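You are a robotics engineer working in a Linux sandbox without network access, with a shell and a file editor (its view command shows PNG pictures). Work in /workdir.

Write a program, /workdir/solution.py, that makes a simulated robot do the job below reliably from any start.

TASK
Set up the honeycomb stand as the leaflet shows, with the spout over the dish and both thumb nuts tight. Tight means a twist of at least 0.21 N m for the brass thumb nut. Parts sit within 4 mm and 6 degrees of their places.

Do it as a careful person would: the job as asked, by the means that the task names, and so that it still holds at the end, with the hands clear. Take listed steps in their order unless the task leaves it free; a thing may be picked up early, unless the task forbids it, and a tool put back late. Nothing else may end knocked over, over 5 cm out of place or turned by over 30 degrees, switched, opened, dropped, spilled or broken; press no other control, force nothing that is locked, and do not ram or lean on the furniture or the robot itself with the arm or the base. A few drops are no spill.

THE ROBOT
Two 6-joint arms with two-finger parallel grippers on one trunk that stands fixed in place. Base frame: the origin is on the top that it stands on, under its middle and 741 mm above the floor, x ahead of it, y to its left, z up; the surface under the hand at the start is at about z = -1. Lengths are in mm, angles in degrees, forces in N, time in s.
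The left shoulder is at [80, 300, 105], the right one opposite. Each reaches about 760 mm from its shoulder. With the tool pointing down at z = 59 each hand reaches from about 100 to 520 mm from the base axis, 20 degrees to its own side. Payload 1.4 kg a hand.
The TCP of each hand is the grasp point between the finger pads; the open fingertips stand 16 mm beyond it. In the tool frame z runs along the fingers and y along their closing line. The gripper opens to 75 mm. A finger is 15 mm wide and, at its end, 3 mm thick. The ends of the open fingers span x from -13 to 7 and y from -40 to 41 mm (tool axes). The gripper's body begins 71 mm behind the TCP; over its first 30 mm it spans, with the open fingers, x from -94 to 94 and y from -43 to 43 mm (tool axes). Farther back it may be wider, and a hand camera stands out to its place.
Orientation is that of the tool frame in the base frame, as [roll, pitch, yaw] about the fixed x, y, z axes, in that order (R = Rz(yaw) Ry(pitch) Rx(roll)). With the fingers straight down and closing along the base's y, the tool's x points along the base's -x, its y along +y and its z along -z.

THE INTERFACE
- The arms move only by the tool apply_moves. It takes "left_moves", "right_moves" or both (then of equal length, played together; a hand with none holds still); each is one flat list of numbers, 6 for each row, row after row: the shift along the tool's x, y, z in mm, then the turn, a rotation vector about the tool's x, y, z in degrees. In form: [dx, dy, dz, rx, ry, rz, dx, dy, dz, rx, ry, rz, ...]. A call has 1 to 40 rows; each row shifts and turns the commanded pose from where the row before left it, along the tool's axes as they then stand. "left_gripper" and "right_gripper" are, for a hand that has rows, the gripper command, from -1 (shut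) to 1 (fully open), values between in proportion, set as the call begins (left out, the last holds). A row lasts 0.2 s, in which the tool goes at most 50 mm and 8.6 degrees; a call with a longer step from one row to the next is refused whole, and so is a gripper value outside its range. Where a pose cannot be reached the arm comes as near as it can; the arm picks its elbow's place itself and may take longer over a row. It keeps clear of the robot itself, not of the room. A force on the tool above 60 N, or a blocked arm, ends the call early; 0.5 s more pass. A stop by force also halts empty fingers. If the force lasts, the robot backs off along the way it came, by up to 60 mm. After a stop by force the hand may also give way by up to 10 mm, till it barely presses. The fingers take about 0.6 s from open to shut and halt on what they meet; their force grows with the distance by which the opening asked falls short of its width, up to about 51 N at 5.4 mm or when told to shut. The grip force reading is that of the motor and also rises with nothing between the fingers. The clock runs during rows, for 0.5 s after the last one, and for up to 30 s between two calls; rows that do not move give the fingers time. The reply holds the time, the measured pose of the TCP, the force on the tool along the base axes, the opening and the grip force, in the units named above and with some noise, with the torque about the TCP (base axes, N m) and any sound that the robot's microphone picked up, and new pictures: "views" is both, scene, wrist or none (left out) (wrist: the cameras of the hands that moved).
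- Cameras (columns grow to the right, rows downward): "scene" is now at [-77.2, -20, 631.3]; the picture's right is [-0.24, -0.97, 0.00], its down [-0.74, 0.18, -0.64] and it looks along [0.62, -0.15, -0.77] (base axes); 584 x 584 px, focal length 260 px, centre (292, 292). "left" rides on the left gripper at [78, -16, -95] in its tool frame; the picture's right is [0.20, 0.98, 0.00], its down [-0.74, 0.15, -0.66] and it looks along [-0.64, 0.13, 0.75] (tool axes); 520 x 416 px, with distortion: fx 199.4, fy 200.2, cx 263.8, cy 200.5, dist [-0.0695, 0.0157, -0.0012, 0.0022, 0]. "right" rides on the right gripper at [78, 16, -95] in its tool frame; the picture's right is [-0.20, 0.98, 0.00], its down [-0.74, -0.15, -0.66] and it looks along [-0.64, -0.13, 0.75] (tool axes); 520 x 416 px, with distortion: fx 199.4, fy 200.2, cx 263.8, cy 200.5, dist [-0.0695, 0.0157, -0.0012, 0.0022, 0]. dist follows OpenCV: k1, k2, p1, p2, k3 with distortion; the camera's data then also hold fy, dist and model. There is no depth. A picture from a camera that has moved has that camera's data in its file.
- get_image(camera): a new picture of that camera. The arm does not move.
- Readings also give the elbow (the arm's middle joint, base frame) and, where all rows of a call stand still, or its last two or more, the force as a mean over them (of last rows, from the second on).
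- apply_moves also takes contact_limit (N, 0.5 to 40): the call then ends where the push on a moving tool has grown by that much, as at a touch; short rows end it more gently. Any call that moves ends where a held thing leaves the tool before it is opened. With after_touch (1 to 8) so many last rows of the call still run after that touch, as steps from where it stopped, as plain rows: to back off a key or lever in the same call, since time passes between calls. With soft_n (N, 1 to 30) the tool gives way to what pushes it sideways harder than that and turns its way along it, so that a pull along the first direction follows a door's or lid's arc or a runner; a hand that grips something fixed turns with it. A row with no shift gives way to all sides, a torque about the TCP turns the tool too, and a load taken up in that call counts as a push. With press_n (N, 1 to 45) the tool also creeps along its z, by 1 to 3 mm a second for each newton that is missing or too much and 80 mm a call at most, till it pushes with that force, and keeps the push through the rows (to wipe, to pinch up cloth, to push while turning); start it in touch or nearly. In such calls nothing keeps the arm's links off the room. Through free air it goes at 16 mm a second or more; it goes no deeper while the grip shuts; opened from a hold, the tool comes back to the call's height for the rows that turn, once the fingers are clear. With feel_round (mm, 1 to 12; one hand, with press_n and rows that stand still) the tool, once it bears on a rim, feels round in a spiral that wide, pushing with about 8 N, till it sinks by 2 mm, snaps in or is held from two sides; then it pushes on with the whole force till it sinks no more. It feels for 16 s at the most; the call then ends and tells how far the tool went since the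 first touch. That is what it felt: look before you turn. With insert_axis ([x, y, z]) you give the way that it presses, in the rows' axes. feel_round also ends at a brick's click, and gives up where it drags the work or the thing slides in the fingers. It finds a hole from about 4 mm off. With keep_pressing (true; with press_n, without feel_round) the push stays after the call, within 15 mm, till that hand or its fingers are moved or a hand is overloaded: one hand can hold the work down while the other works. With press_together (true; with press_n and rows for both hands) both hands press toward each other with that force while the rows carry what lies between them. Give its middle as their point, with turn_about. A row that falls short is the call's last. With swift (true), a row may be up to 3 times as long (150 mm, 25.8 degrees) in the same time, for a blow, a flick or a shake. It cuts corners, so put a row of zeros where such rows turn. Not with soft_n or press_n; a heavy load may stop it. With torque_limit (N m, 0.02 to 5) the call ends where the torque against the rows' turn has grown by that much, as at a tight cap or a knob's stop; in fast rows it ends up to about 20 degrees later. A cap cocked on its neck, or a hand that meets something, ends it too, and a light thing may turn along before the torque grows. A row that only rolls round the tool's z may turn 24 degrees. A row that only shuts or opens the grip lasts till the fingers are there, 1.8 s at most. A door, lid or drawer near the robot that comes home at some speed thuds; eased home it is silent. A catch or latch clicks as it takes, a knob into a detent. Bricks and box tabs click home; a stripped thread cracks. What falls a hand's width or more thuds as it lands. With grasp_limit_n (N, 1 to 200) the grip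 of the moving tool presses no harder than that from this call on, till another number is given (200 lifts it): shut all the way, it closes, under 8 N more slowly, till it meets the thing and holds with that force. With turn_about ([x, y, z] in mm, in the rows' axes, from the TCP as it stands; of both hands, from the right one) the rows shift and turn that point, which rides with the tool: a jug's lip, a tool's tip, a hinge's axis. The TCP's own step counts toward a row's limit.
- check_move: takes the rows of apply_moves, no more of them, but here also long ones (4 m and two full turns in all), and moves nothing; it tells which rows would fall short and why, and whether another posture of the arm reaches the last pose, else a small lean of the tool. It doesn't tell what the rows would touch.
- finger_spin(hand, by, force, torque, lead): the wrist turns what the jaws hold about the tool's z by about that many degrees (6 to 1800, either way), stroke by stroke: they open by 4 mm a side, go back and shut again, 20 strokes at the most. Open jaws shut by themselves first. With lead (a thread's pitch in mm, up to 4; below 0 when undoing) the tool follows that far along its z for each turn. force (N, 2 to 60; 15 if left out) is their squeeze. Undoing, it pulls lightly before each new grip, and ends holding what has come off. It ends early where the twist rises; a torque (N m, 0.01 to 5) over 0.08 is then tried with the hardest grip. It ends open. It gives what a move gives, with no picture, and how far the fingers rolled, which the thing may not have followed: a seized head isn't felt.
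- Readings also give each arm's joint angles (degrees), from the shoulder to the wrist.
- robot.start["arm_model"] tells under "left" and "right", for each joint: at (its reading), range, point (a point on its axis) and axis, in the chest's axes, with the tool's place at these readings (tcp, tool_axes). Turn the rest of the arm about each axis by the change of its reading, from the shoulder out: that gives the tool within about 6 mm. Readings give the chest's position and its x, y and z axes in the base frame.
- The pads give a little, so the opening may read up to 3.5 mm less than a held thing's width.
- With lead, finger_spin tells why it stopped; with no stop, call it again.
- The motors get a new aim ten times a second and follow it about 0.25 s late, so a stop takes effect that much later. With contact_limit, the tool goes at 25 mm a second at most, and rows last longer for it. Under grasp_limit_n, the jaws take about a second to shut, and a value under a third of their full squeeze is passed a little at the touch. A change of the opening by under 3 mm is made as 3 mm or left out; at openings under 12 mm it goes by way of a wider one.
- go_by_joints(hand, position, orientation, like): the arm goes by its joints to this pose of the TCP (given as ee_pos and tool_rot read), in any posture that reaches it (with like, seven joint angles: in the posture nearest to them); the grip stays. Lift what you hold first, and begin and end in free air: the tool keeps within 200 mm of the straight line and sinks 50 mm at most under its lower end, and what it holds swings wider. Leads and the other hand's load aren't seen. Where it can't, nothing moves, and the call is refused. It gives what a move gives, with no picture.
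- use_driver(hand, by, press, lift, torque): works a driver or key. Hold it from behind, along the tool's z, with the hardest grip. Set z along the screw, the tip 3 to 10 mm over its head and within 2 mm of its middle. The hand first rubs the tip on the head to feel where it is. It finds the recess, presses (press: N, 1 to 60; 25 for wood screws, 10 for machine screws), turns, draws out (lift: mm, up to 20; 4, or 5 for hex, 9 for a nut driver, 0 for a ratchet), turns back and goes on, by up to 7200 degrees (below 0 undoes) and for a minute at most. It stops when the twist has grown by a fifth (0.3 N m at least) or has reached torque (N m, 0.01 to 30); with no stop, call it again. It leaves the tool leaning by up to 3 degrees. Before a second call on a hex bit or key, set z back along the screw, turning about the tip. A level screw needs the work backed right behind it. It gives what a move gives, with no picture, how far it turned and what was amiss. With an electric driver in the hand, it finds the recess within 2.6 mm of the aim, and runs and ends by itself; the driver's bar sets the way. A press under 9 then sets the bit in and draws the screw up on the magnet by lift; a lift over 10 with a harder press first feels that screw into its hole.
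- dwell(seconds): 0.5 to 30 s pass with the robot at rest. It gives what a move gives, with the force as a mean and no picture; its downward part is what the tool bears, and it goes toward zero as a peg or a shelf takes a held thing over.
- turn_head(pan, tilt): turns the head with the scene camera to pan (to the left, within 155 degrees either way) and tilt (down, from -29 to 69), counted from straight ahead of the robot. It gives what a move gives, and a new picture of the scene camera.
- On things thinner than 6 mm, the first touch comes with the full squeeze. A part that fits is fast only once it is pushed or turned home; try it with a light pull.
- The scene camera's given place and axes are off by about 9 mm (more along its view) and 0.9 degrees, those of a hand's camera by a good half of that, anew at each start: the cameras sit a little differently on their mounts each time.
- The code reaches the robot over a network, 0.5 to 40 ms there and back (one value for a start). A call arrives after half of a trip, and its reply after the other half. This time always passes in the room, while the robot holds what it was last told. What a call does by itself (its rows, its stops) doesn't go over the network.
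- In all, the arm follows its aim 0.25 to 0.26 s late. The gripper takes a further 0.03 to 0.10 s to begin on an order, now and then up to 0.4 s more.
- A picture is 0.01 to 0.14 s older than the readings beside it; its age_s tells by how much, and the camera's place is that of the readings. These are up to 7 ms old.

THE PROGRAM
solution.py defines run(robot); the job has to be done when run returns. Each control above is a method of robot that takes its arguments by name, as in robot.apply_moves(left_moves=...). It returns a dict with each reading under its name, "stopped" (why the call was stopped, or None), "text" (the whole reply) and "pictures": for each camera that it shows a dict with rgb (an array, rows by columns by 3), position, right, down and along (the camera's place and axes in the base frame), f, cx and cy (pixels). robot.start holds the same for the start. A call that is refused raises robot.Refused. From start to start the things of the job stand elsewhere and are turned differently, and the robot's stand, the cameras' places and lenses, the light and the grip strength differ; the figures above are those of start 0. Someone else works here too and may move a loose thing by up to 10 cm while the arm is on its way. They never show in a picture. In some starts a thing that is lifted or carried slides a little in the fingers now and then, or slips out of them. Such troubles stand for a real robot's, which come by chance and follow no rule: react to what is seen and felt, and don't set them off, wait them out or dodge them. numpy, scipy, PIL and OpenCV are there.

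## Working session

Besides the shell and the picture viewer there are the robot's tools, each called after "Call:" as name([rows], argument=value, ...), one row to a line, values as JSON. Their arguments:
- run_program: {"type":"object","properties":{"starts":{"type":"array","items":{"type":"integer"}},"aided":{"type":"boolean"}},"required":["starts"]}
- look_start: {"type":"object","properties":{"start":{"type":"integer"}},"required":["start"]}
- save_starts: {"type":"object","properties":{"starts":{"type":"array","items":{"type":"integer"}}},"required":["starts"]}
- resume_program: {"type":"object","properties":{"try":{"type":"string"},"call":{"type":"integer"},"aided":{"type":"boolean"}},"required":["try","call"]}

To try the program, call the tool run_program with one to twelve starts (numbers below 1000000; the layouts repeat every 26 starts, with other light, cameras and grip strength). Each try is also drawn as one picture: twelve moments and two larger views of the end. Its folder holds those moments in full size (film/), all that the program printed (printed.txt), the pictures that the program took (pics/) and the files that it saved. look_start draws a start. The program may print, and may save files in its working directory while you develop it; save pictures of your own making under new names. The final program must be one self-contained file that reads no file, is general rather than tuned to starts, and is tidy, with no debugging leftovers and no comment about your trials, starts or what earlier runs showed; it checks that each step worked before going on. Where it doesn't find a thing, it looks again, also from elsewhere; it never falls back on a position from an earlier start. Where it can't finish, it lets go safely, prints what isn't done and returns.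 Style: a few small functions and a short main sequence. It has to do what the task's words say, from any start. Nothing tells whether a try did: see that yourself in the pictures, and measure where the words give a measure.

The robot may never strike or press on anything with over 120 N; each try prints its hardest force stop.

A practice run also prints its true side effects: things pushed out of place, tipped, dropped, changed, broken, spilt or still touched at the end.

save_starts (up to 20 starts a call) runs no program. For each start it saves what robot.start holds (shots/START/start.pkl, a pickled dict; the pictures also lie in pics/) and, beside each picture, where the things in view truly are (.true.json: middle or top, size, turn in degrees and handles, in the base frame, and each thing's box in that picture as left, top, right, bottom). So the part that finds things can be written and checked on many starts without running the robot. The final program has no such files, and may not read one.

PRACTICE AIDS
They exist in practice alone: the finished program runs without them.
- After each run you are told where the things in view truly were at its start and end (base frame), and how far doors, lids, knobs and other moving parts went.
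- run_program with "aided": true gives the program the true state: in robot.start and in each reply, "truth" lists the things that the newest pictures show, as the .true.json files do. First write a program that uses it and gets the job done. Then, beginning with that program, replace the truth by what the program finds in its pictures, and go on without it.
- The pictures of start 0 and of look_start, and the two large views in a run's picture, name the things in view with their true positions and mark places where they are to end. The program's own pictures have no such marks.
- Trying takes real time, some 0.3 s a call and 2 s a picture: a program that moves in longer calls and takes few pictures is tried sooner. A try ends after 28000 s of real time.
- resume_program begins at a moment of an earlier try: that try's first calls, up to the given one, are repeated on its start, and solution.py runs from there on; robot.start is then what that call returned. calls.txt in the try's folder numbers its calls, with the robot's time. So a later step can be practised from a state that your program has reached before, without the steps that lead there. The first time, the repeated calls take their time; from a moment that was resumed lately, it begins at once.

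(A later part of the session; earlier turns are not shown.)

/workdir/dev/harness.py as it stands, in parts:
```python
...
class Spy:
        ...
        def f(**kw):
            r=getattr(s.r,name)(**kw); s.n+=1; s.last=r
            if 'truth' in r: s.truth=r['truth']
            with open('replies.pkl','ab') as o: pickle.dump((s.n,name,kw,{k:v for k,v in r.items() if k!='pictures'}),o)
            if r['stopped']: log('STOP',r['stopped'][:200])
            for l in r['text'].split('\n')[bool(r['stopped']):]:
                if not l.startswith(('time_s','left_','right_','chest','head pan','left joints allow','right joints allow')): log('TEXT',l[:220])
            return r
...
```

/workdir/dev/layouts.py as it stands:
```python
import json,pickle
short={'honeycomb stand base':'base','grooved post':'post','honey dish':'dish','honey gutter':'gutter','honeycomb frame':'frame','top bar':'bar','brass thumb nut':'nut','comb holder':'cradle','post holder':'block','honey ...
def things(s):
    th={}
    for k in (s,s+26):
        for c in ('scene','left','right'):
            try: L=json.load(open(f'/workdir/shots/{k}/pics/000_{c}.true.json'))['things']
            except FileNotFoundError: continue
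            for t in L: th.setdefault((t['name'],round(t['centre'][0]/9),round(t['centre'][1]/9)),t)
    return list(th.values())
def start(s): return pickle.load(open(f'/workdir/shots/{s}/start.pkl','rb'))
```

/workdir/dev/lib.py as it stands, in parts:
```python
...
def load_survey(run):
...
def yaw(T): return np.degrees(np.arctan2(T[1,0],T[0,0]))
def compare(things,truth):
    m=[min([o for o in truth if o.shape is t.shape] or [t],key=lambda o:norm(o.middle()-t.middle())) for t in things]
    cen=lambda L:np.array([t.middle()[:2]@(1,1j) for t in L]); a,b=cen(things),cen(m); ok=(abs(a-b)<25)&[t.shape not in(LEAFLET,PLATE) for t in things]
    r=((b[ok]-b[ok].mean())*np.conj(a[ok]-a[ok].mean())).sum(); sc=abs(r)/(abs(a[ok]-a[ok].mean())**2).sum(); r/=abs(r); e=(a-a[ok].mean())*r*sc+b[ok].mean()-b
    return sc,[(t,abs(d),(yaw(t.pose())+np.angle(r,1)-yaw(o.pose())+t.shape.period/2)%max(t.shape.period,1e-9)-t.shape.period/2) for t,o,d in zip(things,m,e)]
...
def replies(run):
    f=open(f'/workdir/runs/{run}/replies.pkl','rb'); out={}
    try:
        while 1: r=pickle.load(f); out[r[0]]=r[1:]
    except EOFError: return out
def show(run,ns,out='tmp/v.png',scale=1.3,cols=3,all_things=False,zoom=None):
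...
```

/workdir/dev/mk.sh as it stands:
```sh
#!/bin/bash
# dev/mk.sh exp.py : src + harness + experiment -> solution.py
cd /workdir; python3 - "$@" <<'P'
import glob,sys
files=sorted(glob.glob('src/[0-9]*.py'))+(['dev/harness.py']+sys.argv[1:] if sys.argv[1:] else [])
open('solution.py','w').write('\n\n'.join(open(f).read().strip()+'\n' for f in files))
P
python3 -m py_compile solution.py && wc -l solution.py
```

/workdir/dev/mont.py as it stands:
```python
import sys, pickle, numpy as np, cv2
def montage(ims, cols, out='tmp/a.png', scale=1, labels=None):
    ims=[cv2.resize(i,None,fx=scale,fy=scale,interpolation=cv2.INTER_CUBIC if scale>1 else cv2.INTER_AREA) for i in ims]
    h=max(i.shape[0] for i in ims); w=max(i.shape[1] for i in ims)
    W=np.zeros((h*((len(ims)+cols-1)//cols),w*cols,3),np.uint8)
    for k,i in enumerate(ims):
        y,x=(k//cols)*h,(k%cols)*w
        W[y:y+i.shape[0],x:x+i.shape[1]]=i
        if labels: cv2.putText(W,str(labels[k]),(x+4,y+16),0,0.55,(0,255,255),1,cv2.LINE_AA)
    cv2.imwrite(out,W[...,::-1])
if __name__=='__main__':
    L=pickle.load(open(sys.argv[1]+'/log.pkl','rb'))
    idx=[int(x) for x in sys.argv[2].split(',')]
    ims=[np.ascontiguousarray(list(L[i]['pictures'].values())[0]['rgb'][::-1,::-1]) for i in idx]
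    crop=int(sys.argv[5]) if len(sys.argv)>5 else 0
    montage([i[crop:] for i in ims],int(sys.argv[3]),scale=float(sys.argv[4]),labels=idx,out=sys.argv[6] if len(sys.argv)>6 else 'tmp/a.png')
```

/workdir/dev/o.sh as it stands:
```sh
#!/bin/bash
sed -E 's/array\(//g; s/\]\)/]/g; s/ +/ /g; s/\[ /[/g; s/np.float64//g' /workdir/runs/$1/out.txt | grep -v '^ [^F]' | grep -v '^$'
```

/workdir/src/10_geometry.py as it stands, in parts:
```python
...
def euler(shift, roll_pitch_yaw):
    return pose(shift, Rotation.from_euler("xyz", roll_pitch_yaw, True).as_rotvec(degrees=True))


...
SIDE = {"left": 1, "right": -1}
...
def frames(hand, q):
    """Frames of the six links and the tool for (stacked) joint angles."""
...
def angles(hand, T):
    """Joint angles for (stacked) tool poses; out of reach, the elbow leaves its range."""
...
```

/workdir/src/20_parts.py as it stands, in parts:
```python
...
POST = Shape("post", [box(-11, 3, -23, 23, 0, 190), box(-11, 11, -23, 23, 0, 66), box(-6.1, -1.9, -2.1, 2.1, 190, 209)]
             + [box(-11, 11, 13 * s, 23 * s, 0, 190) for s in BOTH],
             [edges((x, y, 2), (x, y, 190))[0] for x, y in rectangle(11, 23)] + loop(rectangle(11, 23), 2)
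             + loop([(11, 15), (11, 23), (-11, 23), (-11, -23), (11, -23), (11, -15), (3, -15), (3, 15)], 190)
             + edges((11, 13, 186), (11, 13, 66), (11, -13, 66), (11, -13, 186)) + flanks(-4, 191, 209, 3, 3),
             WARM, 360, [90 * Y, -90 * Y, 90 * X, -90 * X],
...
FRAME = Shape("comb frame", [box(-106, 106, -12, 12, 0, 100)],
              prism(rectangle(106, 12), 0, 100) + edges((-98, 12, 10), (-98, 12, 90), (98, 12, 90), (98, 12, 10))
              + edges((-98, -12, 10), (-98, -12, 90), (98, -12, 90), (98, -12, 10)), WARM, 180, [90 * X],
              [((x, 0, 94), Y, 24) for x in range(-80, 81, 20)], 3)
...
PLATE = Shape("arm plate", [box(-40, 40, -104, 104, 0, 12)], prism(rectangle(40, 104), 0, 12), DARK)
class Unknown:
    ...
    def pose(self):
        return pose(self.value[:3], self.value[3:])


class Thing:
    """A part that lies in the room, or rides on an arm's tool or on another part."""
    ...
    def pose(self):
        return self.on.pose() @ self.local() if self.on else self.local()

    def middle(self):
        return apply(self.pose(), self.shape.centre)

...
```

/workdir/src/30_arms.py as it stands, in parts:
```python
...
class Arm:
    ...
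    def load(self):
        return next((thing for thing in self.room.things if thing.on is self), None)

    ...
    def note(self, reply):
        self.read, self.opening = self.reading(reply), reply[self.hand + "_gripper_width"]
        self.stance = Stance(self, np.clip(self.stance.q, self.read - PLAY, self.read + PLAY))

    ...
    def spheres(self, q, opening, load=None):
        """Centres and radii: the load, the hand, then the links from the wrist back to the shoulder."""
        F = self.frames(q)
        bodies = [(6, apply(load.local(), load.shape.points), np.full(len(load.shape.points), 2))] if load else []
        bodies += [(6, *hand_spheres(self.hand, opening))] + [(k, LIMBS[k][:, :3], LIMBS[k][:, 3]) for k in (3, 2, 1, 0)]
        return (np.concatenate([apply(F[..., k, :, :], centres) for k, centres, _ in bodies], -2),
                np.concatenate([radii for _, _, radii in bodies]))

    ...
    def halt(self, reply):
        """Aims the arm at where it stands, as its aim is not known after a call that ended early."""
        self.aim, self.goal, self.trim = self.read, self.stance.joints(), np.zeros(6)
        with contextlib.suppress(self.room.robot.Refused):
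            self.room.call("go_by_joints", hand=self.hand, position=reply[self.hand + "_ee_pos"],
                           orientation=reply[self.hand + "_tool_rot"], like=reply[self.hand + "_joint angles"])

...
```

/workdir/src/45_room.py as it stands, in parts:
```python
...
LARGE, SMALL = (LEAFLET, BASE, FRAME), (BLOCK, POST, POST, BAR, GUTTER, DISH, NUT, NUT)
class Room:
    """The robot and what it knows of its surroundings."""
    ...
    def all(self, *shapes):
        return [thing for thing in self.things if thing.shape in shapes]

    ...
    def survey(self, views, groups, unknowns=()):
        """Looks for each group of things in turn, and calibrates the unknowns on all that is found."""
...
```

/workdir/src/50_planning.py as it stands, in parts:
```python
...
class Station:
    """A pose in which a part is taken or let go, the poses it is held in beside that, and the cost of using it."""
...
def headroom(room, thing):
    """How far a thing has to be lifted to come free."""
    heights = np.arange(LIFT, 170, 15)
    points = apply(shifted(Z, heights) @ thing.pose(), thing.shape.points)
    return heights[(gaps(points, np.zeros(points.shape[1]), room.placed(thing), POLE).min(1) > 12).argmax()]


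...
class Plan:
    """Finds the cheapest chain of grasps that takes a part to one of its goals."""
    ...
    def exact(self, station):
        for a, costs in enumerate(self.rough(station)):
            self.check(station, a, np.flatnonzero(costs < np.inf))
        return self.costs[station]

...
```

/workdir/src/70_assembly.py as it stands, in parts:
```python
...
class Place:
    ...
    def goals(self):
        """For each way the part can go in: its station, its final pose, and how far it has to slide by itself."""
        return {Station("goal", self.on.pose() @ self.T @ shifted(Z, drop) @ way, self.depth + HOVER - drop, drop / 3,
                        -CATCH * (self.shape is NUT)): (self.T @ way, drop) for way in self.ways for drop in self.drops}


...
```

```bash
cd /workdir && cp -r src bak/src_02 && cat > tmp/det.py <<'E'
exec(open('dev/lib.py').read())
for run in sys.argv[1:]:
    room,views,truth=load_survey(run); t0=time.time(); room.clarity=0
    room.things=[Thing(PLATE,arm.seat) for arm in room.arms]
    room.survey(views,[[Thing(s) for s in g] for g in (LARGE,SMALL)],[u for arm in room.arms for u in (arm.foot, arm.offsets, arm.mount)] + [room.head])
    sc,c=compare(room.things[2:],truth)
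    print(run,f'{time.time()-t0:.0f}s clarity {room.clarity:.2f}',[(t.shape.name,round(d),round(a)) for t,d,a in c if (d>3 or abs(a)>4)],flush=True)
E
(python3 tmp/det.py 013_start5 009_start24 > tmp/o1.txt 2>&1 &  python3 tmp/det.py 013_start14 010_start3 > tmp/o2.txt 2>&1; wait); cat tmp/o1.txt tmp/o2.txt
```

```text
013_start5 51s clarity 0.37 [('leaflet', 47, 0)]
009_start24 51s clarity 0.35 [('leaflet', 50, 0)]
013_start14 53s clarity 0.36 [('leaflet', 53, 0)]
010_start3 51s clarity 0.32 [('leaflet', 43, 0)]
```

```bash
cd /workdir && dev/mk.sh tmp/full.py
```

```text
1588 solution.py
```

Call:
run_program(starts=[5,7,2], aided=true)

```text
start 5: the program ran to its end; ended at 1104 s after 392 calls; force stops 0; side effects: none; picture: runs/021_start5/film.png
truly, at the start (base frame, mm): honeycomb stand base middle [319.0, -240.0, 15.0], turned 13.0 degrees; grooved post middle [92.0, -31.0, 103.0], turned -72.0 degrees; grooved post middle [206.0, 24.0, 103.0], turned 140.0 degrees; honey dish middle [187.0, -638.0, 15.0], turned -50.0 degrees; honey gutter middle [422.0, -507.0, 9.0], turned -100.0 degrees; honeycomb frame middle [454.0, 8.0, 54.0], turned -102.0 degrees; top bar middle [318.0, -594.0, 4.0], turned -91.0 degrees; brass thumb nut middle [191.0, -482.0, 6.0], turned 127.0 degrees; post holder middle [316.0, 104.0, 12.0], turned -96.0 degrees; honeycomb stand leaflet middle [630.0, -222.0, 131.0], turned -96.0 degrees; comb holder middle [454.0, 8.0, 9.0], turned -102.0 degrees
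truly, at the end (base frame, mm): honeycomb stand base middle [319.0, -240.0, 15.0], turned 13.0 degrees; grooved post middle [205.0, -236.0, 112.0], turned 13.0 degrees; grooved post middle [420.0, -187.0, 112.0], turned -167.0 degrees; honey dish middle [329.0, -280.0, 42.0], turned 17.0 degrees; honey gutter middle [316.0, -232.0, 84.0], turned 12.0 degrees; honeycomb frame middle [453.0, 6.0, 54.0], turned -102.0 degrees; top bar middle [318.0, -594.0, 4.0], turned -91.0 degrees

start 7: the program ran to its end; ended at 1445 s after 490 calls; force stops 0; side effects: none; picture: runs/021_start7/film.png
truly, at the start (base frame, mm): honeycomb stand base middle [320.0, 96.0, 8.0], turned -96.0 degrees; grooved post middle [381.0, 329.0, 96.0], turned 29.0 degrees; grooved post middle [176.0, 181.0, 96.0], turned 136.0 degrees; honey dish middle [232.0, -162.0, 8.0], turned 71.0 degrees; honey gutter middle [491.0, -327.0, 2.0], turned -85.0 degrees; honeycomb frame middle [471.0, 409.0, 47.0], turned -97.0 degrees; top bar middle [328.0, -202.0, -3.0], turned 72.0 degrees; brass thumb nut middle [483.0, 83.0, -1.0], turned 39.0 degrees; brass thumb nut middle [446.0, -174.0, -1.0], turned -166.0 degrees; post holder middle [317.0, 373.0, 5.0], turned 85.0 degrees; comb holder middle [471.0, 409.0, 2.0], turned -97.0 degrees; honeycomb stand leaflet middle [632.0, 60.0, 124.0], turned -94.0 degrees
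truly, at the end (base frame, mm): honeycomb stand base middle [320.0, 96.0, 8.0], turned -96.0 degrees; grooved post middle [360.0, 203.0, 105.0], turned -95.0 degrees; grooved post middle [339.0, -16.0, 105.0], turned 84.0 degrees; honey dish middle [280.0, 101.0, 35.0], turned 59.0 degrees; honey gutter middle [328.0, 95.0, 77.0], turned -95.0 degrees; honeycomb frame middle [471.0, 409.0, 47.0], turned -97.0 degrees; top bar middle [328.0, -202.0, -3.0], turned 72.0 degrees; brass thumb nut middle [483.0, 83.0, -1.0], turned 39.0 degrees; brass thumb nut middle [446.0, -174.0, -1.0], turned -166.0 degrees; post holder middle [317.0, 373.0, 5.0], turned 85.0 degrees; comb holder middle [471.0, 409.0, 2.0], turned -97.0 degrees

start 2: the program ran to its end; ended at 1054 s after 344 calls; force stops 0; side effects: none; picture: runs/021_start2/film.png
truly, at the start (base frame, mm): honeycomb stand base middle [263.0, 57.0, 9.0], turned -91.0 degrees; grooved post middle [132.0, 361.0, 96.0], turned 80.0 degrees; grooved post middle [81.0, 124.0, 96.0], turned 64.0 degrees; honey dish middle [31.0, -125.0, 9.0], turned -134.0 degrees; honey gutter middle [492.0, -333.0, 3.0], turned 51.0 degrees; honeycomb frame middle [403.0, 386.0, 48.0], turned -94.0 degrees; top bar middle [224.0, -261.0, -2.0], turned -103.0 degrees; brass thumb nut middle [434.0, 72.0, 0.0], turned 28.0 degrees; brass thumb nut middle [438.0, -35.0, 0.0], turned -175.0 degrees; comb holder middle [403.0, 386.0, 3.0], turned -94.0 degrees; post holder middle [235.0, 352.0, 6.0], turned -89.0 degrees; honeycomb stand leaflet middle [579.0, 70.0, 124.0], turned -86.0 degrees
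truly, at the end (base frame, mm): honeycomb stand base middle [263.0, 57.0, 9.0], turned -91.0 degrees; grooved post middle [132.0, 361.0, 96.0], turned 80.0 degrees; grooved post middle [289.0, -53.0, 105.0], turned 89.0 degrees; honey dish middle [222.0, 59.0, 36.0], turned 169.0 degrees; honey gutter middle [492.0, -333.0, 3.0], turned 51.0 degrees; honeycomb frame middle [403.0, 386.0, 48.0], turned -94.0 degrees; top bar middle [224.0, -261.0, -2.0], turned -103.0 degrees; brass thumb nut middle [434.0, 72.0, 0.0], turned 28.0 degrees; brass thumb nut middle [438.0, -35.0, 0.0], turned -175.0 degrees; post holder middle [235.0, 352.0, 6.0], turned -89.0 degrees; comb holder middle [403.0, 386.0, 3.0], turned -94.0 degrees
```

```bash
cd /workdir; for s in 5 7 2; do echo == $s; dev/o.sh 021_start$s | grep -v found | cut -c1-170; done
```

```text
== 5
[55 164s 225r] surveyed 0.38
[55 164s 225r] checkpoint dish
[59 206s 259r] conf dish 1 [1.0 1.0] [-1.4 3.3 0.0] 0.3
[65 213s 268r] conf dish 1 [0.7 0.8] [0.4 -0.0 1.1] 5.1
[65 213s 268r] took right 57.1 [-1.6 -0.3 24.7]
[72 240s 309r] conf base 3 [1.2 1.2] [-0.7 -0.3 0.0] 0.0
[72 240s 309r] conf dish 3 [0.9 0.9] [1.3 -1.3 -2.8] 4.4
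[74 242s 312r] settled [-0.3 0.4 10.5] [0.7 -41.2 53.0]y4t1
[75 243s 314r] IN [0.9 0.3 2.0] [0.7 -41.2 45.0]y4t1 
[79 248s 320r] insp 2 0.7 [1.0 0.1 1.9 -0.8 -0.4 -0.3] [0.7 -41.2 44.0]y4t0
[79 248s 320r] checkpoint post
[83 259s 330r] conf post 1 [1.7 1.7] [-0.4 -2.0 0.0] 2.2
[89 266s 338r] conf post 1 [1.4 1.3] [3.6 -0.1 -0.9] 2.4
[89 266s 338r] took left 20.8 [0.1 -10.4 132.0]
[95 286s 368r] conf base 3 [1.0 1.0] [-0.6 -0.3 0.0] 0.2
[95 286s 369r] conf post 3 [1.3 1.3] [-0.1 -0.2 0.1] 0.4
[101 292s 376r] settled [-0.3 -0.2 21.9] [110.6 29.9 135.0]y-180t0
[103 295s 380r] IN [-0.2 -0.4 0.6] [110.6 29.9 114.0]y-180t0 
[107 300s 387r] insp 2 1.2 [1.0 -1.4 3.2 1.0 0.2 1.2] [110.3 28.9 114.0]y-180t0
[110 311s 397r] insp 3 1.3 [0.6 -0.4 1.3 -0.2 -0.1 0.1] [110.3 28.9 114.0]y-180t0
[110 311s 397r] checkpoint post
[114 327s 411r] conf post 1 [1.3 1.3] [-0.4 0.3 -0.0] 0.1
[120 334s 419r] conf post 1 [1.3 1.3] [0.1 1.4 -1.5] 3.1
[120 334s 419r] took left 21.4 [-0.6 12.5 128.7]
[127 359s 454r] conf base 3 [0.9 0.9] [-0.8 -0.3 0.0] 0.1
[127 359s 455r] conf post 3 [1.3 1.3] [0.6 -1.2 -0.5] 2.8
[129 361s 458r] settled [-0.4 -0.3 23.6] [-110.4 28.6 135.0]y0t0 [110.3 28.9 114.0]y-180t0
[131 364s 462r] IN [0.1 0.1 1.8] [-110.2 29.5 114.0]y0t0 [110.3 28.9 114.0]y-180t0 
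[135 369s 468r] insp 2 1.3 [-0.6 0.3 1.8 0.1 0.2 -0.4] [-110.2 29.5 114.0]y0t0 [110.3 28.9 114.0]y-180t0
[135 369s 468r] checkpoint gutter
[140 387s 483r] conf gutter 1 [0.9 0.9] [-2.9 1.1 0.0] 0.4
[146 393s 491r] conf gutter 1 [1.1 1.1] [-3.9 -1.9 4.4] 2.8
[146 393s 491r] took right 2.1 [13.5 -38.0 24.2]
[153 417s 523r] conf base 3 [0.8 0.8] [0.4 -0.5 0.0] 0.2
[153 417s 523r] conf gutter 3 [0.9 0.9] [1.6 1.4 -2.0] 2.8
[156 421s 528r] settled [0.2 0.2 142.3] [-0.1 8.2 228.0]y0t1
[163 433s 548r] IN [0.0 0.1 0.1] [-0.1 8.2 86.0]y0t0 
[167 437s 554r] insp 2 0.7 [-0.1 0.1 -1.5 1.0 0.1 0.3] [-1.1 8.5 86.0]y-1t0
[167 437s 554r] checkpoint comb frame
[171 463s 574r] conf comb frame 1 [1.8 1.8] [-1.3 -1.0 0.0] 0.2
[176 469s 580r] STOP stopped in row 6 (right hand): the held thing left the tool; the commanded pose is now the measured one
[176 469s 580r] TEXT stopped in row 6 (right hand): the held thing left the tool; the commanded pose is now the measured one
[177 470s 581r] PRINT comb frame: stopped in row 6 (right hand): the held thing left the tool; the commanded pose is now the measured one
[230 616s 718r] PRINT comb frame: the comb frame is not to be seen
[283 772s 860r] PRINT comb frame: the comb frame is not to be seen
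[336 929s 998r] PRINT comb frame: the comb frame is not to be seen
[389 1084s 1118r] PRINT comb frame: the comb frame is not to be seen
[391 1103s 1129r] PRINT Not done (too many mishaps): comb frame, top bar, thumb nut, thumb nut
[392 1104s 1130r] FINAL dish [0.7 -41.2 44.0]y4t0 | post [-110.2 29.5 114.0]y0t0 [110.3 28.9 114.0]y-180t0 | tter [-1.1 8.5 86.0]y-1t0 | rame | bar | nut 
== 7
[55 163s 225r] surveyed 0.40
[55 163s 225r] checkpoint dish
[59 205s 259r] conf dish 1 [0.8 0.8] [-1.5 -0.9 0.0] 0.3
[65 212s 268r] conf dish 1 [0.7 0.9] [-3.7 -0.4 2.7] 1.5
[65 212s 268r] took right 56.2 [-2.1 1.4 27.8]
[71 234s 305r] conf base 3 [1.0 1.0] [-0.7 -0.3 0.0] 0.1
[71 234s 305r] conf dish 3 [0.8 0.8] [4.7 -0.3 -4.0] 1.5
[72 236s 308r] settled [-0.3 -0.3 12.2] [-0.8 -40.3 55.0]y155t1
[73 238s 311r] IN [-1.3 -0.0 2.1] [-0.8 -40.3 45.0]y155t1 
[77 242s 316r] insp 2 0.7 [-1.4 1.1 0.9 -0.8 1.2 -0.6] [-0.8 -40.3 44.0]y155t0
[77 242s 316r] checkpoint post
[81 259s 332r] conf post 1 [1.5 1.5] [-0.5 -1.3 -0.0] 0.6
[87 266s 341r] conf post 1 [1.5 1.5] [-3.5 0.1 -2.9] 0.5
[87 266s 341r] took right 45.5 [-0.1 -0.4 145.5]
[94 292s 381r] conf base 3 [1.1 1.1] [0.2 0.9 -0.0] 0.3
[94 292s 381r] conf post 3 [1.3 1.3] [5.6 0.7 3.4] 1.3
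[97 295s 386r] settled [0.3 -0.0 23.1] [109.4 30.6 136.0]y179t0
[98 296s 388r] notin [-2.4 1.7 18.4] [108.3 31.5 132.0]y179t0 
[100 299s 393r] conf base 2 [1.0 1.0] [0.5 1.2 -0.0] 0.0
[100 299s 393r] conf post 2 [1.2 1.2] [0.8 0.2 -0.3] 1.1
[103 302s 397r] settled [-0.1 0.9 22.9] [107.3 31.4 136.0]y178t1
[104 303s 400r] notin [-0.3 0.6 16.0] [108.5 29.5 130.0]y178t1 
[106 306s 404r] conf base 2 [1.0 1.0] [0.2 0.7 -0.0] 0.0
[106 306s 404r] conf post 2 [1.1 1.1] [0.2 0.1 -0.2] 0.4
[108 308s 408r] settled [0.4 -1.5 22.1] [108.5 29.5 135.0]y178t1
[109 309s 411r] notin [-1.5 0.2 16.2] [108.4 30.5 130.0]y178t1 
[111 312s 416r] conf base 2 [1.0 1.0] [0.3 0.6 -0.0] 0.1
[111 312s 416r] conf post 2 [1.1 1.3] [0.6 0.3 -0.7] 2.0
[117 317s 423r] settled [0.9 2.0 23.6] [109.1 33.6 137.0]y176t0
[118 319s 426r] notin [-4.1 6.4 18.0] [105.8 36.3 132.0]y176t2 
[124 333s 449r] conf base 3 [1.0 1.0] [1.3 -0.1 -0.0] 0.3
[124 333s 449r] conf post 3 [1.3 1.3] [-1.5 -0.7 0.8] 3.9
[127 337s 454r] settled [-1.6 -0.7 22.6] [107.5 29.4 135.0]y-180t0
[128 338s 457r] notin [-7.9 1.5 19.1] [104.3 31.1 132.0]y-180t1 
[130 341s 461r] conf base 2 [0.9 0.9] [0.5 1.1 -0.0] 0.3
[130 341s 461r] conf post 2 [1.3 1.2] [0.2 -0.0 -0.1] 0.2
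[132 343s 464r] settled [1.2 -1.3 23.5] [109.6 28.6 135.0]y-179t1
[134 345s 469r] IN [0.7 0.6 1.6] [110.4 30.7 114.0]y-179t0 
[138 349s 475r] insp 2 1.3 [0.5 0.0 1.6 0.4 0.0 0.2] [109.4 30.6 114.0]y-179t0
[138 349s 475r] checkpoint post
[142 373s 495r] conf post 1 [1.5 1.5] [-0.6 -0.5 0.0] 0.0
[148 380s 504r] conf post 1 [1.2 1.2] [0.3 -0.3 -0.1] 1.7
[148 380s 504r] took left 21.6 [-0.7 13.0 89.6]
[150 390s 523r] PRINT post: no free path
[152 402s 542r] conf post 1 [1.4 1.4] [-1.5 -0.9 2.0] 2.8
[159 410s 554r] conf post 1 [1.7 1.7] [-0.5 -3.0 0.0] 1.9
[159 410s 554r] put down
[211 554s 716r] surveyed 0.40
[215 606s 754r] conf post 1 [1.2 1.2] [2.6 0.1 0.0] 0.3
[221 614s 763r] conf post 1 [1.4 1.4] [-0.1 -0.4 -1.4] 0.8
[221 614s 763r] took left 45.5 [1.0 -0.6 119.0]
[232 668s 842r] conf base 3 [1.2 1.1] [-1.3 0.4 0.0] 0.1
[232 668s 842r] conf post 3 [1.2 1.2] [0.3 -0.4 -0.0] 0.3
[234 670s 846r] settled [0.5 0.2 23.2] [-110.6 28.6 135.0]y1t0 [109.4 30.6 114.0]y-179t0
[236 672s 849r] IN [1.5 1.1 1.2] [-111.6 28.5 114.0]y1t1 [109.4 30.6 114.0]y-179t0 
[240 677s 856r] insp 2 1.2 [-0.3 -0.6 1.6 -0.1 0.0 0.4] [-110.6 28.6 114.0]y1t0 [109.4 30.6 114.0]y-179t0
[240 677s 856r] checkpoint gutter
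[244 689s 866r] conf gutter 1 [1.0 1.0] [-0.7 -0.2 0.0] 0.0
[250 696s 874r] conf gutter 1 [1.3 1.4] [-3.2 0.7 6.3] 0.8
[250 696s 874r] took right 2.1 [-10.5 -40.8 23.8]
[257 719s 904r] conf base 3 [1.0 1.0] [2.3 -1.8 -0.0] 0.3
[257 719s 904r] conf gutter 3 [1.0 1.0] [3.3 0.1 -3.3] 1.7
[263 725s 911r] settled [0.3 0.4 143.6] [1.0 9.2 229.0]y1t1
[270 737s 930r] IN [-0.0 2.0 1.4] [0.1 9.1 87.0]y1t1 
[274 741s 935r] insp 2 0.9 [1.5 -0.5 -0.2 0.7 0.6 1.8] [0.2 8.1 86.0]y1t1
[274 741s 935r] checkpoint comb frame
[274 741s 936r] PRINT comb frame: no way to grasp it and bring it there
[328 893s 1075r] surveyed 0.40
[328 893s 1076r] PRINT comb frame: no way to grasp it and bring it there
[381 1064s 1206r] surveyed 0.40
[381 1064s 1207r] PRINT comb frame: no way to grasp it and bring it there
[434 1236s 1347r] surveyed 0.40
[434 1236s 1349r] PRINT comb frame: no way to grasp it and bring it there
[487 1407s 1500r] surveyed 0.40
[487 1407s 1501r] PRINT comb frame: no way to grasp it and bring it there
[489 1443s 1521r] PRINT Not done (too many mishaps): comb frame, top bar, thumb nut, thumb nut
[490 1445s 1523r] FINAL dish [-0.8 -40.3 44.0]y155t0 | post [-110.6 28.6 114.0]y1t0 [109.4 30.6 114.0]y-180t0 | tter [0.2 8.1 86.0]y1t1 | rame | bar | nut 
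== 2
[55 164s 227r] surveyed 0.37
[55 164s 227r] checkpoint dish
[59 208s 263r] conf dish 1 [0.9 0.9] [0.3 -1.0 0.0] 0.2
[65 215s 272r] conf dish 1 [0.8 0.8] [-2.5 -0.2 -0.6] 7.0
[65 215s 272r] took right 56.2 [-1.4 -0.5 24.9]
[71 241s 317r] conf base 3 [1.1 1.1] [-1.5 0.4 0.0] 0.2
[71 241s 317r] conf dish 3 [0.9 0.9] [2.3 -0.2 -0.9] 7.0
[74 244s 321r] settled [-0.2 -0.1 11.2] [-0.3 -41.0 54.0]y-100t1
[75 246s 324r] IN [-1.8 0.8 2.4] [-1.3 -41.0 46.0]y-100t0 
[79 250s 329r] insp 2 0.9 [-0.7 0.8 1.3 0.1 0.0 -0.1] [-1.3 -41.0 44.0]y-100t0
[79 250s 329r] checkpoint post
[83 266s 343r] conf post 1 [1.7 1.7] [-0.9 -1.6 -0.0] 0.5
[88 271s 349r] TEXT right hand out of reach, approached as far as the arm can: row 2 (row 2: the arm would meet the other arm; short by 4.0 mm and 0.0 degrees)
[89 272s 350r] PRINT post: out of reach
[91 281s 366r] conf post 1 [1.8 1.8] [0.4 0.4 -1.3] 0.3
[98 289s 377r] conf post 1 [1.7 1.7] [0.8 1.4 0.0] 0.1
[98 289s 377r] put down
[119 342s 425r] TEXT left hand out of reach, approached as far as the arm can: row 2 (row 2: joint 4 at its end (1 is at the shoulder); short by 8.0 mm and 1.0 degrees)
[120 343s 425r] PRINT post: out of reach
[172 484s 594r] surveyed 0.37
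[176 528s 624r] conf post 1 [1.7 1.7] [-0.9 0.1 0.0] 0.3
[182 535s 633r] conf post 1 [1.7 1.7] [-1.0 -0.2 -1.2] 0.4
[182 535s 633r] took right 45.6 [0.1 -0.2 176.5]
[190 571s 689r] conf base 3 [1.0 1.0] [-1.0 0.8 -0.0] 0.0
[190 571s 689r] conf post 3 [1.4 1.4] [0.2 0.2 -0.3] 0.5
[191 573s 691r] settled [0.5 -0.5 21.8] [109.5 28.9 133.0]y-180t0
[193 576s 696r] IN [0.2 -0.8 1.6] [109.5 26.9 113.0]y-180t0 
[197 580s 702r] insp 2 1.5 [0.7 -0.7 2.2 0.2 0.1 -0.1] [109.5 27.9 113.0]y-180t0
[197 580s 702r] checkpoint post
[197 580s 702r] PRINT post: no way to grasp it and bring it there
[218 644s 757r] TEXT left hand out of reach, approached as far as the arm can: row 24 (row 24: joint 4 at its end (1 is at the shoulder); short by 4.0 mm and 4.0 degrees)
[219 644s 757r] PRINT post: out of reach
[271 786s 912r] surveyed 0.37
[271 786s 913r] PRINT post: no way to grasp it and bring it there
[288 869s 975r] TEXT left hand out of reach, approached as far as the arm can: row 24 (row 24: joint 4 at its end (1 is at the shoulder); short by 4.0 mm and 4.0 degrees)
[289 870s 975r] PRINT post: out of reach
[341 1012s 1112r] surveyed 0.37
[341 1012s 1113r] PRINT post: no way to grasp it and bring it there
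[343 1053s 1134r] PRINT Not done (too many mishaps): post, gutter, comb frame, top bar, thumb nut, thumb nut
[344 1054s 1135r] FINAL dish [-1.3 -41.0 44.0]y-100t0 | post [109.5 27.9 113.0]y-180t0 | tter | rame | bar | nut 
```

```bash
cd /workdir && cat > dev/r.py <<'E'
exec(open('/workdir/dev/lib.py').read())
R=replies(sys.argv[1])
for n in range(int(sys.argv[2]),int(sys.argv[3])+1):
    name,kw,r=R[n]; hs=[h for h in SIDE if h+'_moves' in kw or kw.get('hand')==h]
    for h in hs: print(n,name[:5],h[0],len(kw.get(h+'_moves',[]))//6,{k.replace(h+'_',''):(round(v,2) if isinstance(v,float) else v) for k,v in kw.items() if not isinstance(v,list)},r[h+'_ee_pos'],np.round(r[h+'_joint angles']).astype(int).tolist(),'F',r[h+'_force'],'w',r[h+'_gripper_width'],r[h+'_grip_force'],(r['stopped'] or '')[:60],r.get('sound',''))
E
python3 dev/r.py 021_start5 168 178; python3 - <<'E'
exec(open('/workdir/dev/lib.py').read())
show('021_start5',[171],scale=2)
R=replies('021_start5')
for n in range(171,179): print(n,[ (t['centre'],t['yaw'],t['tilt']) for t in R[n][2]['truth'] if 'frame' in t['name']])
E
ls runs/021_start5/film
```

```text
168 apply l 34 {} [240.1, 451.5, 360.8] [-40, -20, 0, 72, 79, 90, -1] F [-0.6, -0.6, 0.2] w 35.3 0.1  
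169 apply r 40 {} [372.5, -284.1, 527.4] [32, 12, 0, 18, 88, 167, 76] F [-0.1, -0.6, 0.1] w 16.0 0.0  
170 apply r 39 {'gripper': 0.28} [449.7, -19.3, 135.7] [29, 28, 0, 72, 51, 60, -42] F [0.6, -0.2, 0.9] w 48.1 0.1  
171 apply r 1 {'views': 'wrist'} [449.7, -19.2, 135.6] [29, 28, 0, 72, 51, 60, -42] F [0.4, 0.2, 0.1] w 48.1 0.1  
172 apply r 3 {} [453.2, -5.5, 120.4] [30, 29, 0, 74, 47, 60, -40] F [-0.4, -0.5, 0.2] w 48.1 0.1  
173 apply r 3 {} [453.8, 4.9, 107.4] [31, 31, 0, 74, 45, 61, -39] F [3.2, 1.6, 0.8] w 48.1 0.1  
174 apply r 2 {} [453.8, 8.1, 99.1] [32, 32, 0, 75, 44, 61, -39] F [0.6, 0.5, -0.5] w 48.1 0.0  
175 apply r 1 {'grasp_limit_n': 200, 'gripper': -1.0} [454.6, 9.6, 99.4] [32, 32, 0, 74, 44, 61, -39] F [0.3, 1.1, 0.1] w 23.7 57.2  
176 apply r 6 {} [461.6, 12.6, 141.2] [32, 32, 0, 66, 50, 61, -39] F [0.8, 0.4, -0.6] w 0.0 41.7 stopped in row 6 (right hand): the held thing left the tool; 
177 go_by r 0 {'hand': 'right'} [462.4, 11.8, 140.8] [32, 32, 0, 66, 50, 61, -39] F [-0.1, -0.4, 1.3] w 0.0 42.0  
178 apply r 21 {} [486.5, -171.5, 195.2] [15, 21, 0, 67, 61, 90, 22] F [0.8, -0.1, -0.8] w 0.0 41.8  
171 [([454.0, 8.0, 54.0], -102.0, 0)]
172 [([454.0, 8.0, 54.0], -102.0, 0)]
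173 [([454.0, 8.0, 54.0], -102.0, 0)]
174 [([454.0, 8.0, 54.0], -102.0, 0)]
175 [([454.0, 8.0, 54.0], -102.0, 0)]
176 [([453.0, 6.0, 54.0], -102.0, 0)]
177 [([453.0, 6.0, 54.0], -102.0, 0)]
178 [([453.0, 6.0, 54.0], -102.0, 0)]
00_0s.png
01_54s.png
02_90s.png
03_149s.png
04_272s.png
05_383s.png
06_548s.png
07_670s.png
08_793s.png
09_929s.png
10_1016s.png
11_1104s.png
```

View /workdir/tmp/v.png

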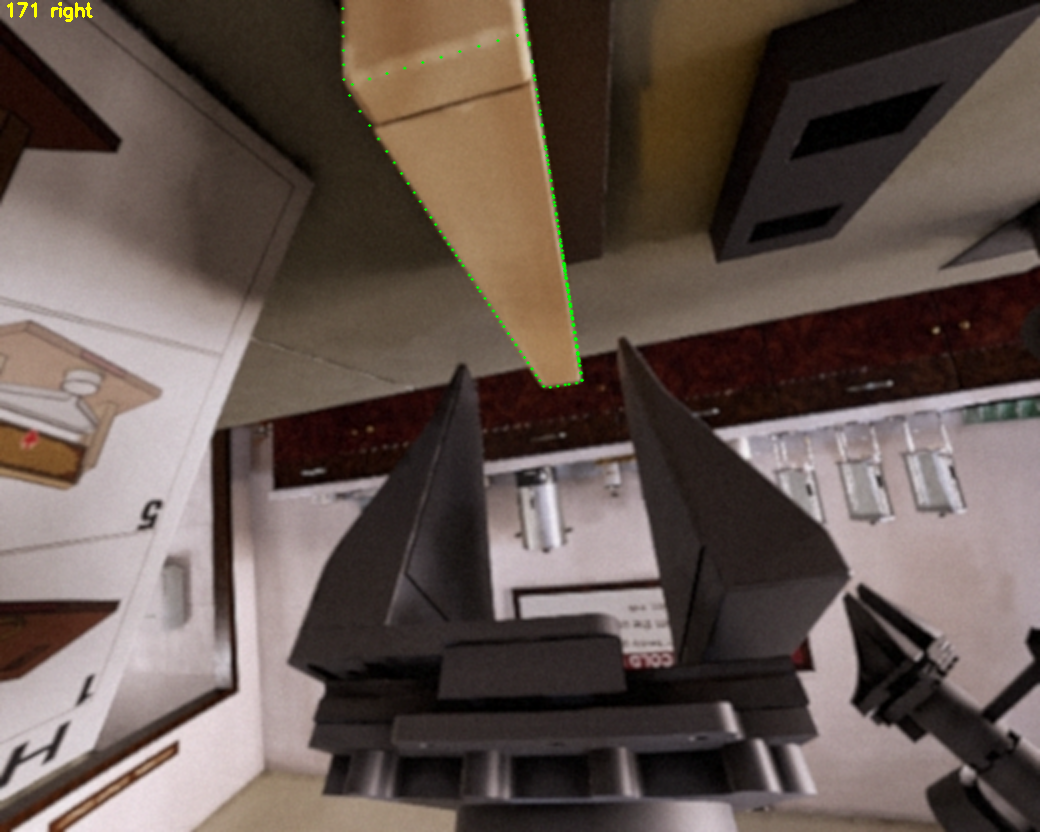

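```bash
cd /workdir && python3 dev/r.py 021_start2 86 89;  python3 dev/r.py 021_start2 117 120; python3 dev/r.py 021_start2 216 219; python3 - <<'E'
exec(open('/workdir/dev/lib.py').read())
st=layouts.start(0)
print([(j['at'],j['range']) for j in st['arm_model']['left']['joints']] if 'joints' in st['arm_model']['left'] else st['arm_model']['left'].keys())
print(angles('left',euler(st['left_ee_pos'],st['left_tool_rot'])))
for run,n,sh in (('021_start7',274,FRAME),('021_start2',197,POST)):
    d=pickle.load(open(f'runs/{run}/ck_{n}.pkl','rb')); room=d['room']; place=d['left'][0]
    print([a.offsets.value for a in room.arms])
    t=[t for t in room.all(sh) if not t.on][0]; goals=list(place.goals())
    P=Plan(room,t,goals,[]); s=Station('start',t.pose(),headroom(room,t)); f=P.exact(s); l=np.array([P.exact(g) for g in goals])
    print(run,len(s.held),'first',f.min(1),np.isfinite(f).sum(1),'last',l.min(2).T)
    print([(x.shape.name,x.middle().round().tolist(),round(yaw(x.pose()))) for x in room.things])
E
```

```text
86 apply r 1 {} [77.2, 136.1, 183.1] [90, 18, 0, 74, 57, 103, 22] F [-0.6, -2.3, -1.3] w 70.3 0.0  
87 apply r 1 {'grasp_limit_n': 200, 'gripper': -1.0} [77.0, 136.5, 181.7] [90, 18, 0, 74, 58, 103, 22] F [0.3, 0.7, 1.3] w 45.6 53.8  
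88 apply r 6 {} [77.8, 135.4, 186.7] [90, 19, 0, 71, 60, 103, 22] F [-0.3, -3.5, -3.7] w 45.6 54.0  
89 go_by r 0 {'hand': 'right'} [77.2, 133.8, 183.9] [90, 19, 0, 71, 60, 103, 22] F [-0.9, 0.4, -0.8] w 45.6 53.8  
117 apply l 29 {'gripper': 1.0} [240.2, 171.6, 300.4] [30, -16, 0, 77, 88, 80, -11] F [-0.4, -0.1, -1.0] w 74.9 0.2  
118 apply l 1 {'views': 'wrist'} [240.4, 171.7, 300.3] [30, -16, 0, 77, 88, 80, -11] F [-0.6, 1.2, -1.0] w 74.9 0.0  
119 apply l 22 {'gripper': 1.0} [242.2, 173.6, 300.4] [30, -16, 0, 77, 88, 80, -12] F [-0.3, 0.1, -1.3] w 74.9 0.0  
120 go_by l 0 {'hand': 'left'} [242.2, 173.6, 300.4] [30, -16, 0, 77, 88, 80, -12] F [-0.6, -0.8, -0.1] w 74.9 0.0  
216 apply l 21 {'gripper': 1.0} [244.4, 111.8, 318.1] [70, -20, 0, 89, 84, 115, -106] F [0.5, -0.4, 1.0] w 74.9 0.0  
217 apply l 1 {'views': 'wrist'} [244.4, 111.8, 318.1] [70, -20, 0, 89, 84, 115, -106] F [0.4, -0.3, -0.4] w 74.9 0.1  
218 apply l 29 {'gripper': 1.0} [241.9, 177.1, 294.7] [33, -16, 0, 79, 88, 83, -22] F [-1.1, -0.6, -1.1] w 74.9 0.0  
219 go_by l 0 {'hand': 'left'} [241.9, 177.1, 294.7] [33, -16, 0, 79, 88, 83, -22] F [-0.5, -0.3, 0.2] w 74.9 0.1  
dict_keys(['at', 'range', 'point', 'axis', 'slides', 'tcp', 'tool_axes'])
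[ -0.4   25.79 -11.7   77.61  -0.21  -0.4 ]
[array([ 0.  ,  0.78, -1.  , -3.26, -0.82,  1.43]), array([-0.  ,  0.71,  0.17, -1.43,  0.87,  4.97])]
021_start7 3 first [inf inf] [0 0] last [[ inf  inf  inf  inf  inf  inf  inf  inf  inf  inf]
 [0.89 0.89 0.89 0.89 0.89 0.89 0.89 0.89 0.89 0.89]]
[('arm plate', [60.0, 300.0, 6.0], 0), ('arm plate', [60.0, -300.0, 6.0], 0), ('leaflet', [686.0, 54.0, 133.0], 86), ('comb holder', [475.0, 408.0, 11.0], 83), ('post', [344.0, -18.0, 113.0], 84), ('dish', [284.0, 98.0, 45.0], -20), ('base', [326.0, 94.0, 14.0], -96), ('comb frame', [295.0, -211.0, 12.0], 72), ('post holder', [322.0, 372.0, 14.0], 85), ('post', [364.0, 201.0, 113.0], -95), ('top bar', [618.0, 725.0, 6.0], 175), ('gutter', [334.0, 93.0, 86.0], -96), ('thumb nut', [489.0, 81.0, 8.0], 11), ('thumb nut', [452.0, -176.0, 8.0], -10)]
[array([-0.  ,  0.27, -0.2 , -3.68, -0.11, -1.58]), array([-0.  ,  0.82, -0.43,  2.45,  0.33,  2.67])]
021_start2 3 first [inf inf] [0 0] last [[0.07]
 [0.17]]
[('arm plate', [60.0, 300.0, 6.0], 0), ('arm plate', [60.0, -300.0, 6.0], 0), ('leaflet', [628.0, 65.0, 133.0], 93), ('comb holder', [409.0, 383.0, 11.0], 86), ('dish', [222.0, 57.0, 46.0], -62), ('base', [265.0, 54.0, 14.0], -92), ('comb frame', [781.0, -148.0, 12.0], 1), ('post holder', [240.0, 350.0, 14.0], 91), ('post', [290.0, -57.0, 113.0], 88), ('post', [136.0, 360.0, 105.0], 80), ('top bar', [223.0, -265.0, 6.0], 76), ('gutter', [492.0, -340.0, 11.0], 50), ('thumb nut', [438.0, 66.0, 8.0], -16), ('thumb nut', [440.0, -41.0, 8.0], -7)]
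```

```bash
cd /workdir && python3 - <<'E'
exec(open('/workdir/dev/lib.py').read())
st=layouts.start(0)
print(st['arm_model']['left']['range'])
R=replies('021_start2'); r=R[88][2]
print(r['left_joint angles'],r['right_joint angles'])
q={h:angles(h,euler(r[h+'_ee_pos'],r[h+'_tool_rot'])) for h in SIDE}
room=Room(types.SimpleNamespace(start=r)); L,Rr=room.arms
a,ra=Rr.spheres(q['right'],45.6); b,rb=L.spheres(q['left'],75)
D=cdist(a,b)-ra[:,None]-rb
for k in np.argsort(D.ravel())[:6]:
    i,j=np.unravel_index(k,D.shape); print(round(D[i,j]),i-len(a),a[i].round(),ra[i],j-len(b),b[j].round(),rb[j])
F=frames('right',q['right'])[6]; print(F)
E
ls runs/021_start2/film
```

```text
[[-148.0, 173.0], [-88.0, 118.0], [0.0, 0.0], [2.0, 175.0], [-88.0, 88.0], [2.0, 178.0], [-118.0, 118.0]]
[-39.6, -20.3, 0.0, 72.0, 83.6, 90.5, -1.3] [90.4, 18.9, 0.0, 71.1, 60.0, 102.8, 21.8]
43 -86 [ 62. 184. 281.] 13.0 -4 [ 27. 273. 276.] 39.2
44 -14 [ 57. 144. 383.] 38.0 -8 [ -6. 245. 411.] 40.0
45 -86 [ 62. 184. 281.] 13.0 -3 [ 16. 264. 314.] 39.6
48 -14 [ 57. 144. 383.] 38.0 -2 [  5. 255. 353.] 40.0
49 -85 [ 60. 179. 269.] 12.0 -4 [ 27. 273. 276.] 39.2
52 -87 [ 56. 173. 272.] 13.0 -4 [ 27. 273. 276.] 39.2
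[[ -0.36  -0.91   0.22  77.8 ]
 [ -0.77   0.42   0.49 135.4 ]
 [ -0.54   0.01  -0.84 186.7 ]
 [  0.     0.     0.     1.  ]]
00_0s.png
01_38s.png
02_90s.png
03_125s.png
04_210s.png
05_340s.png
06_440s.png
07_650s.png
08_759s.png
09_875s.png
10_997s.png
11_1054s.png
```

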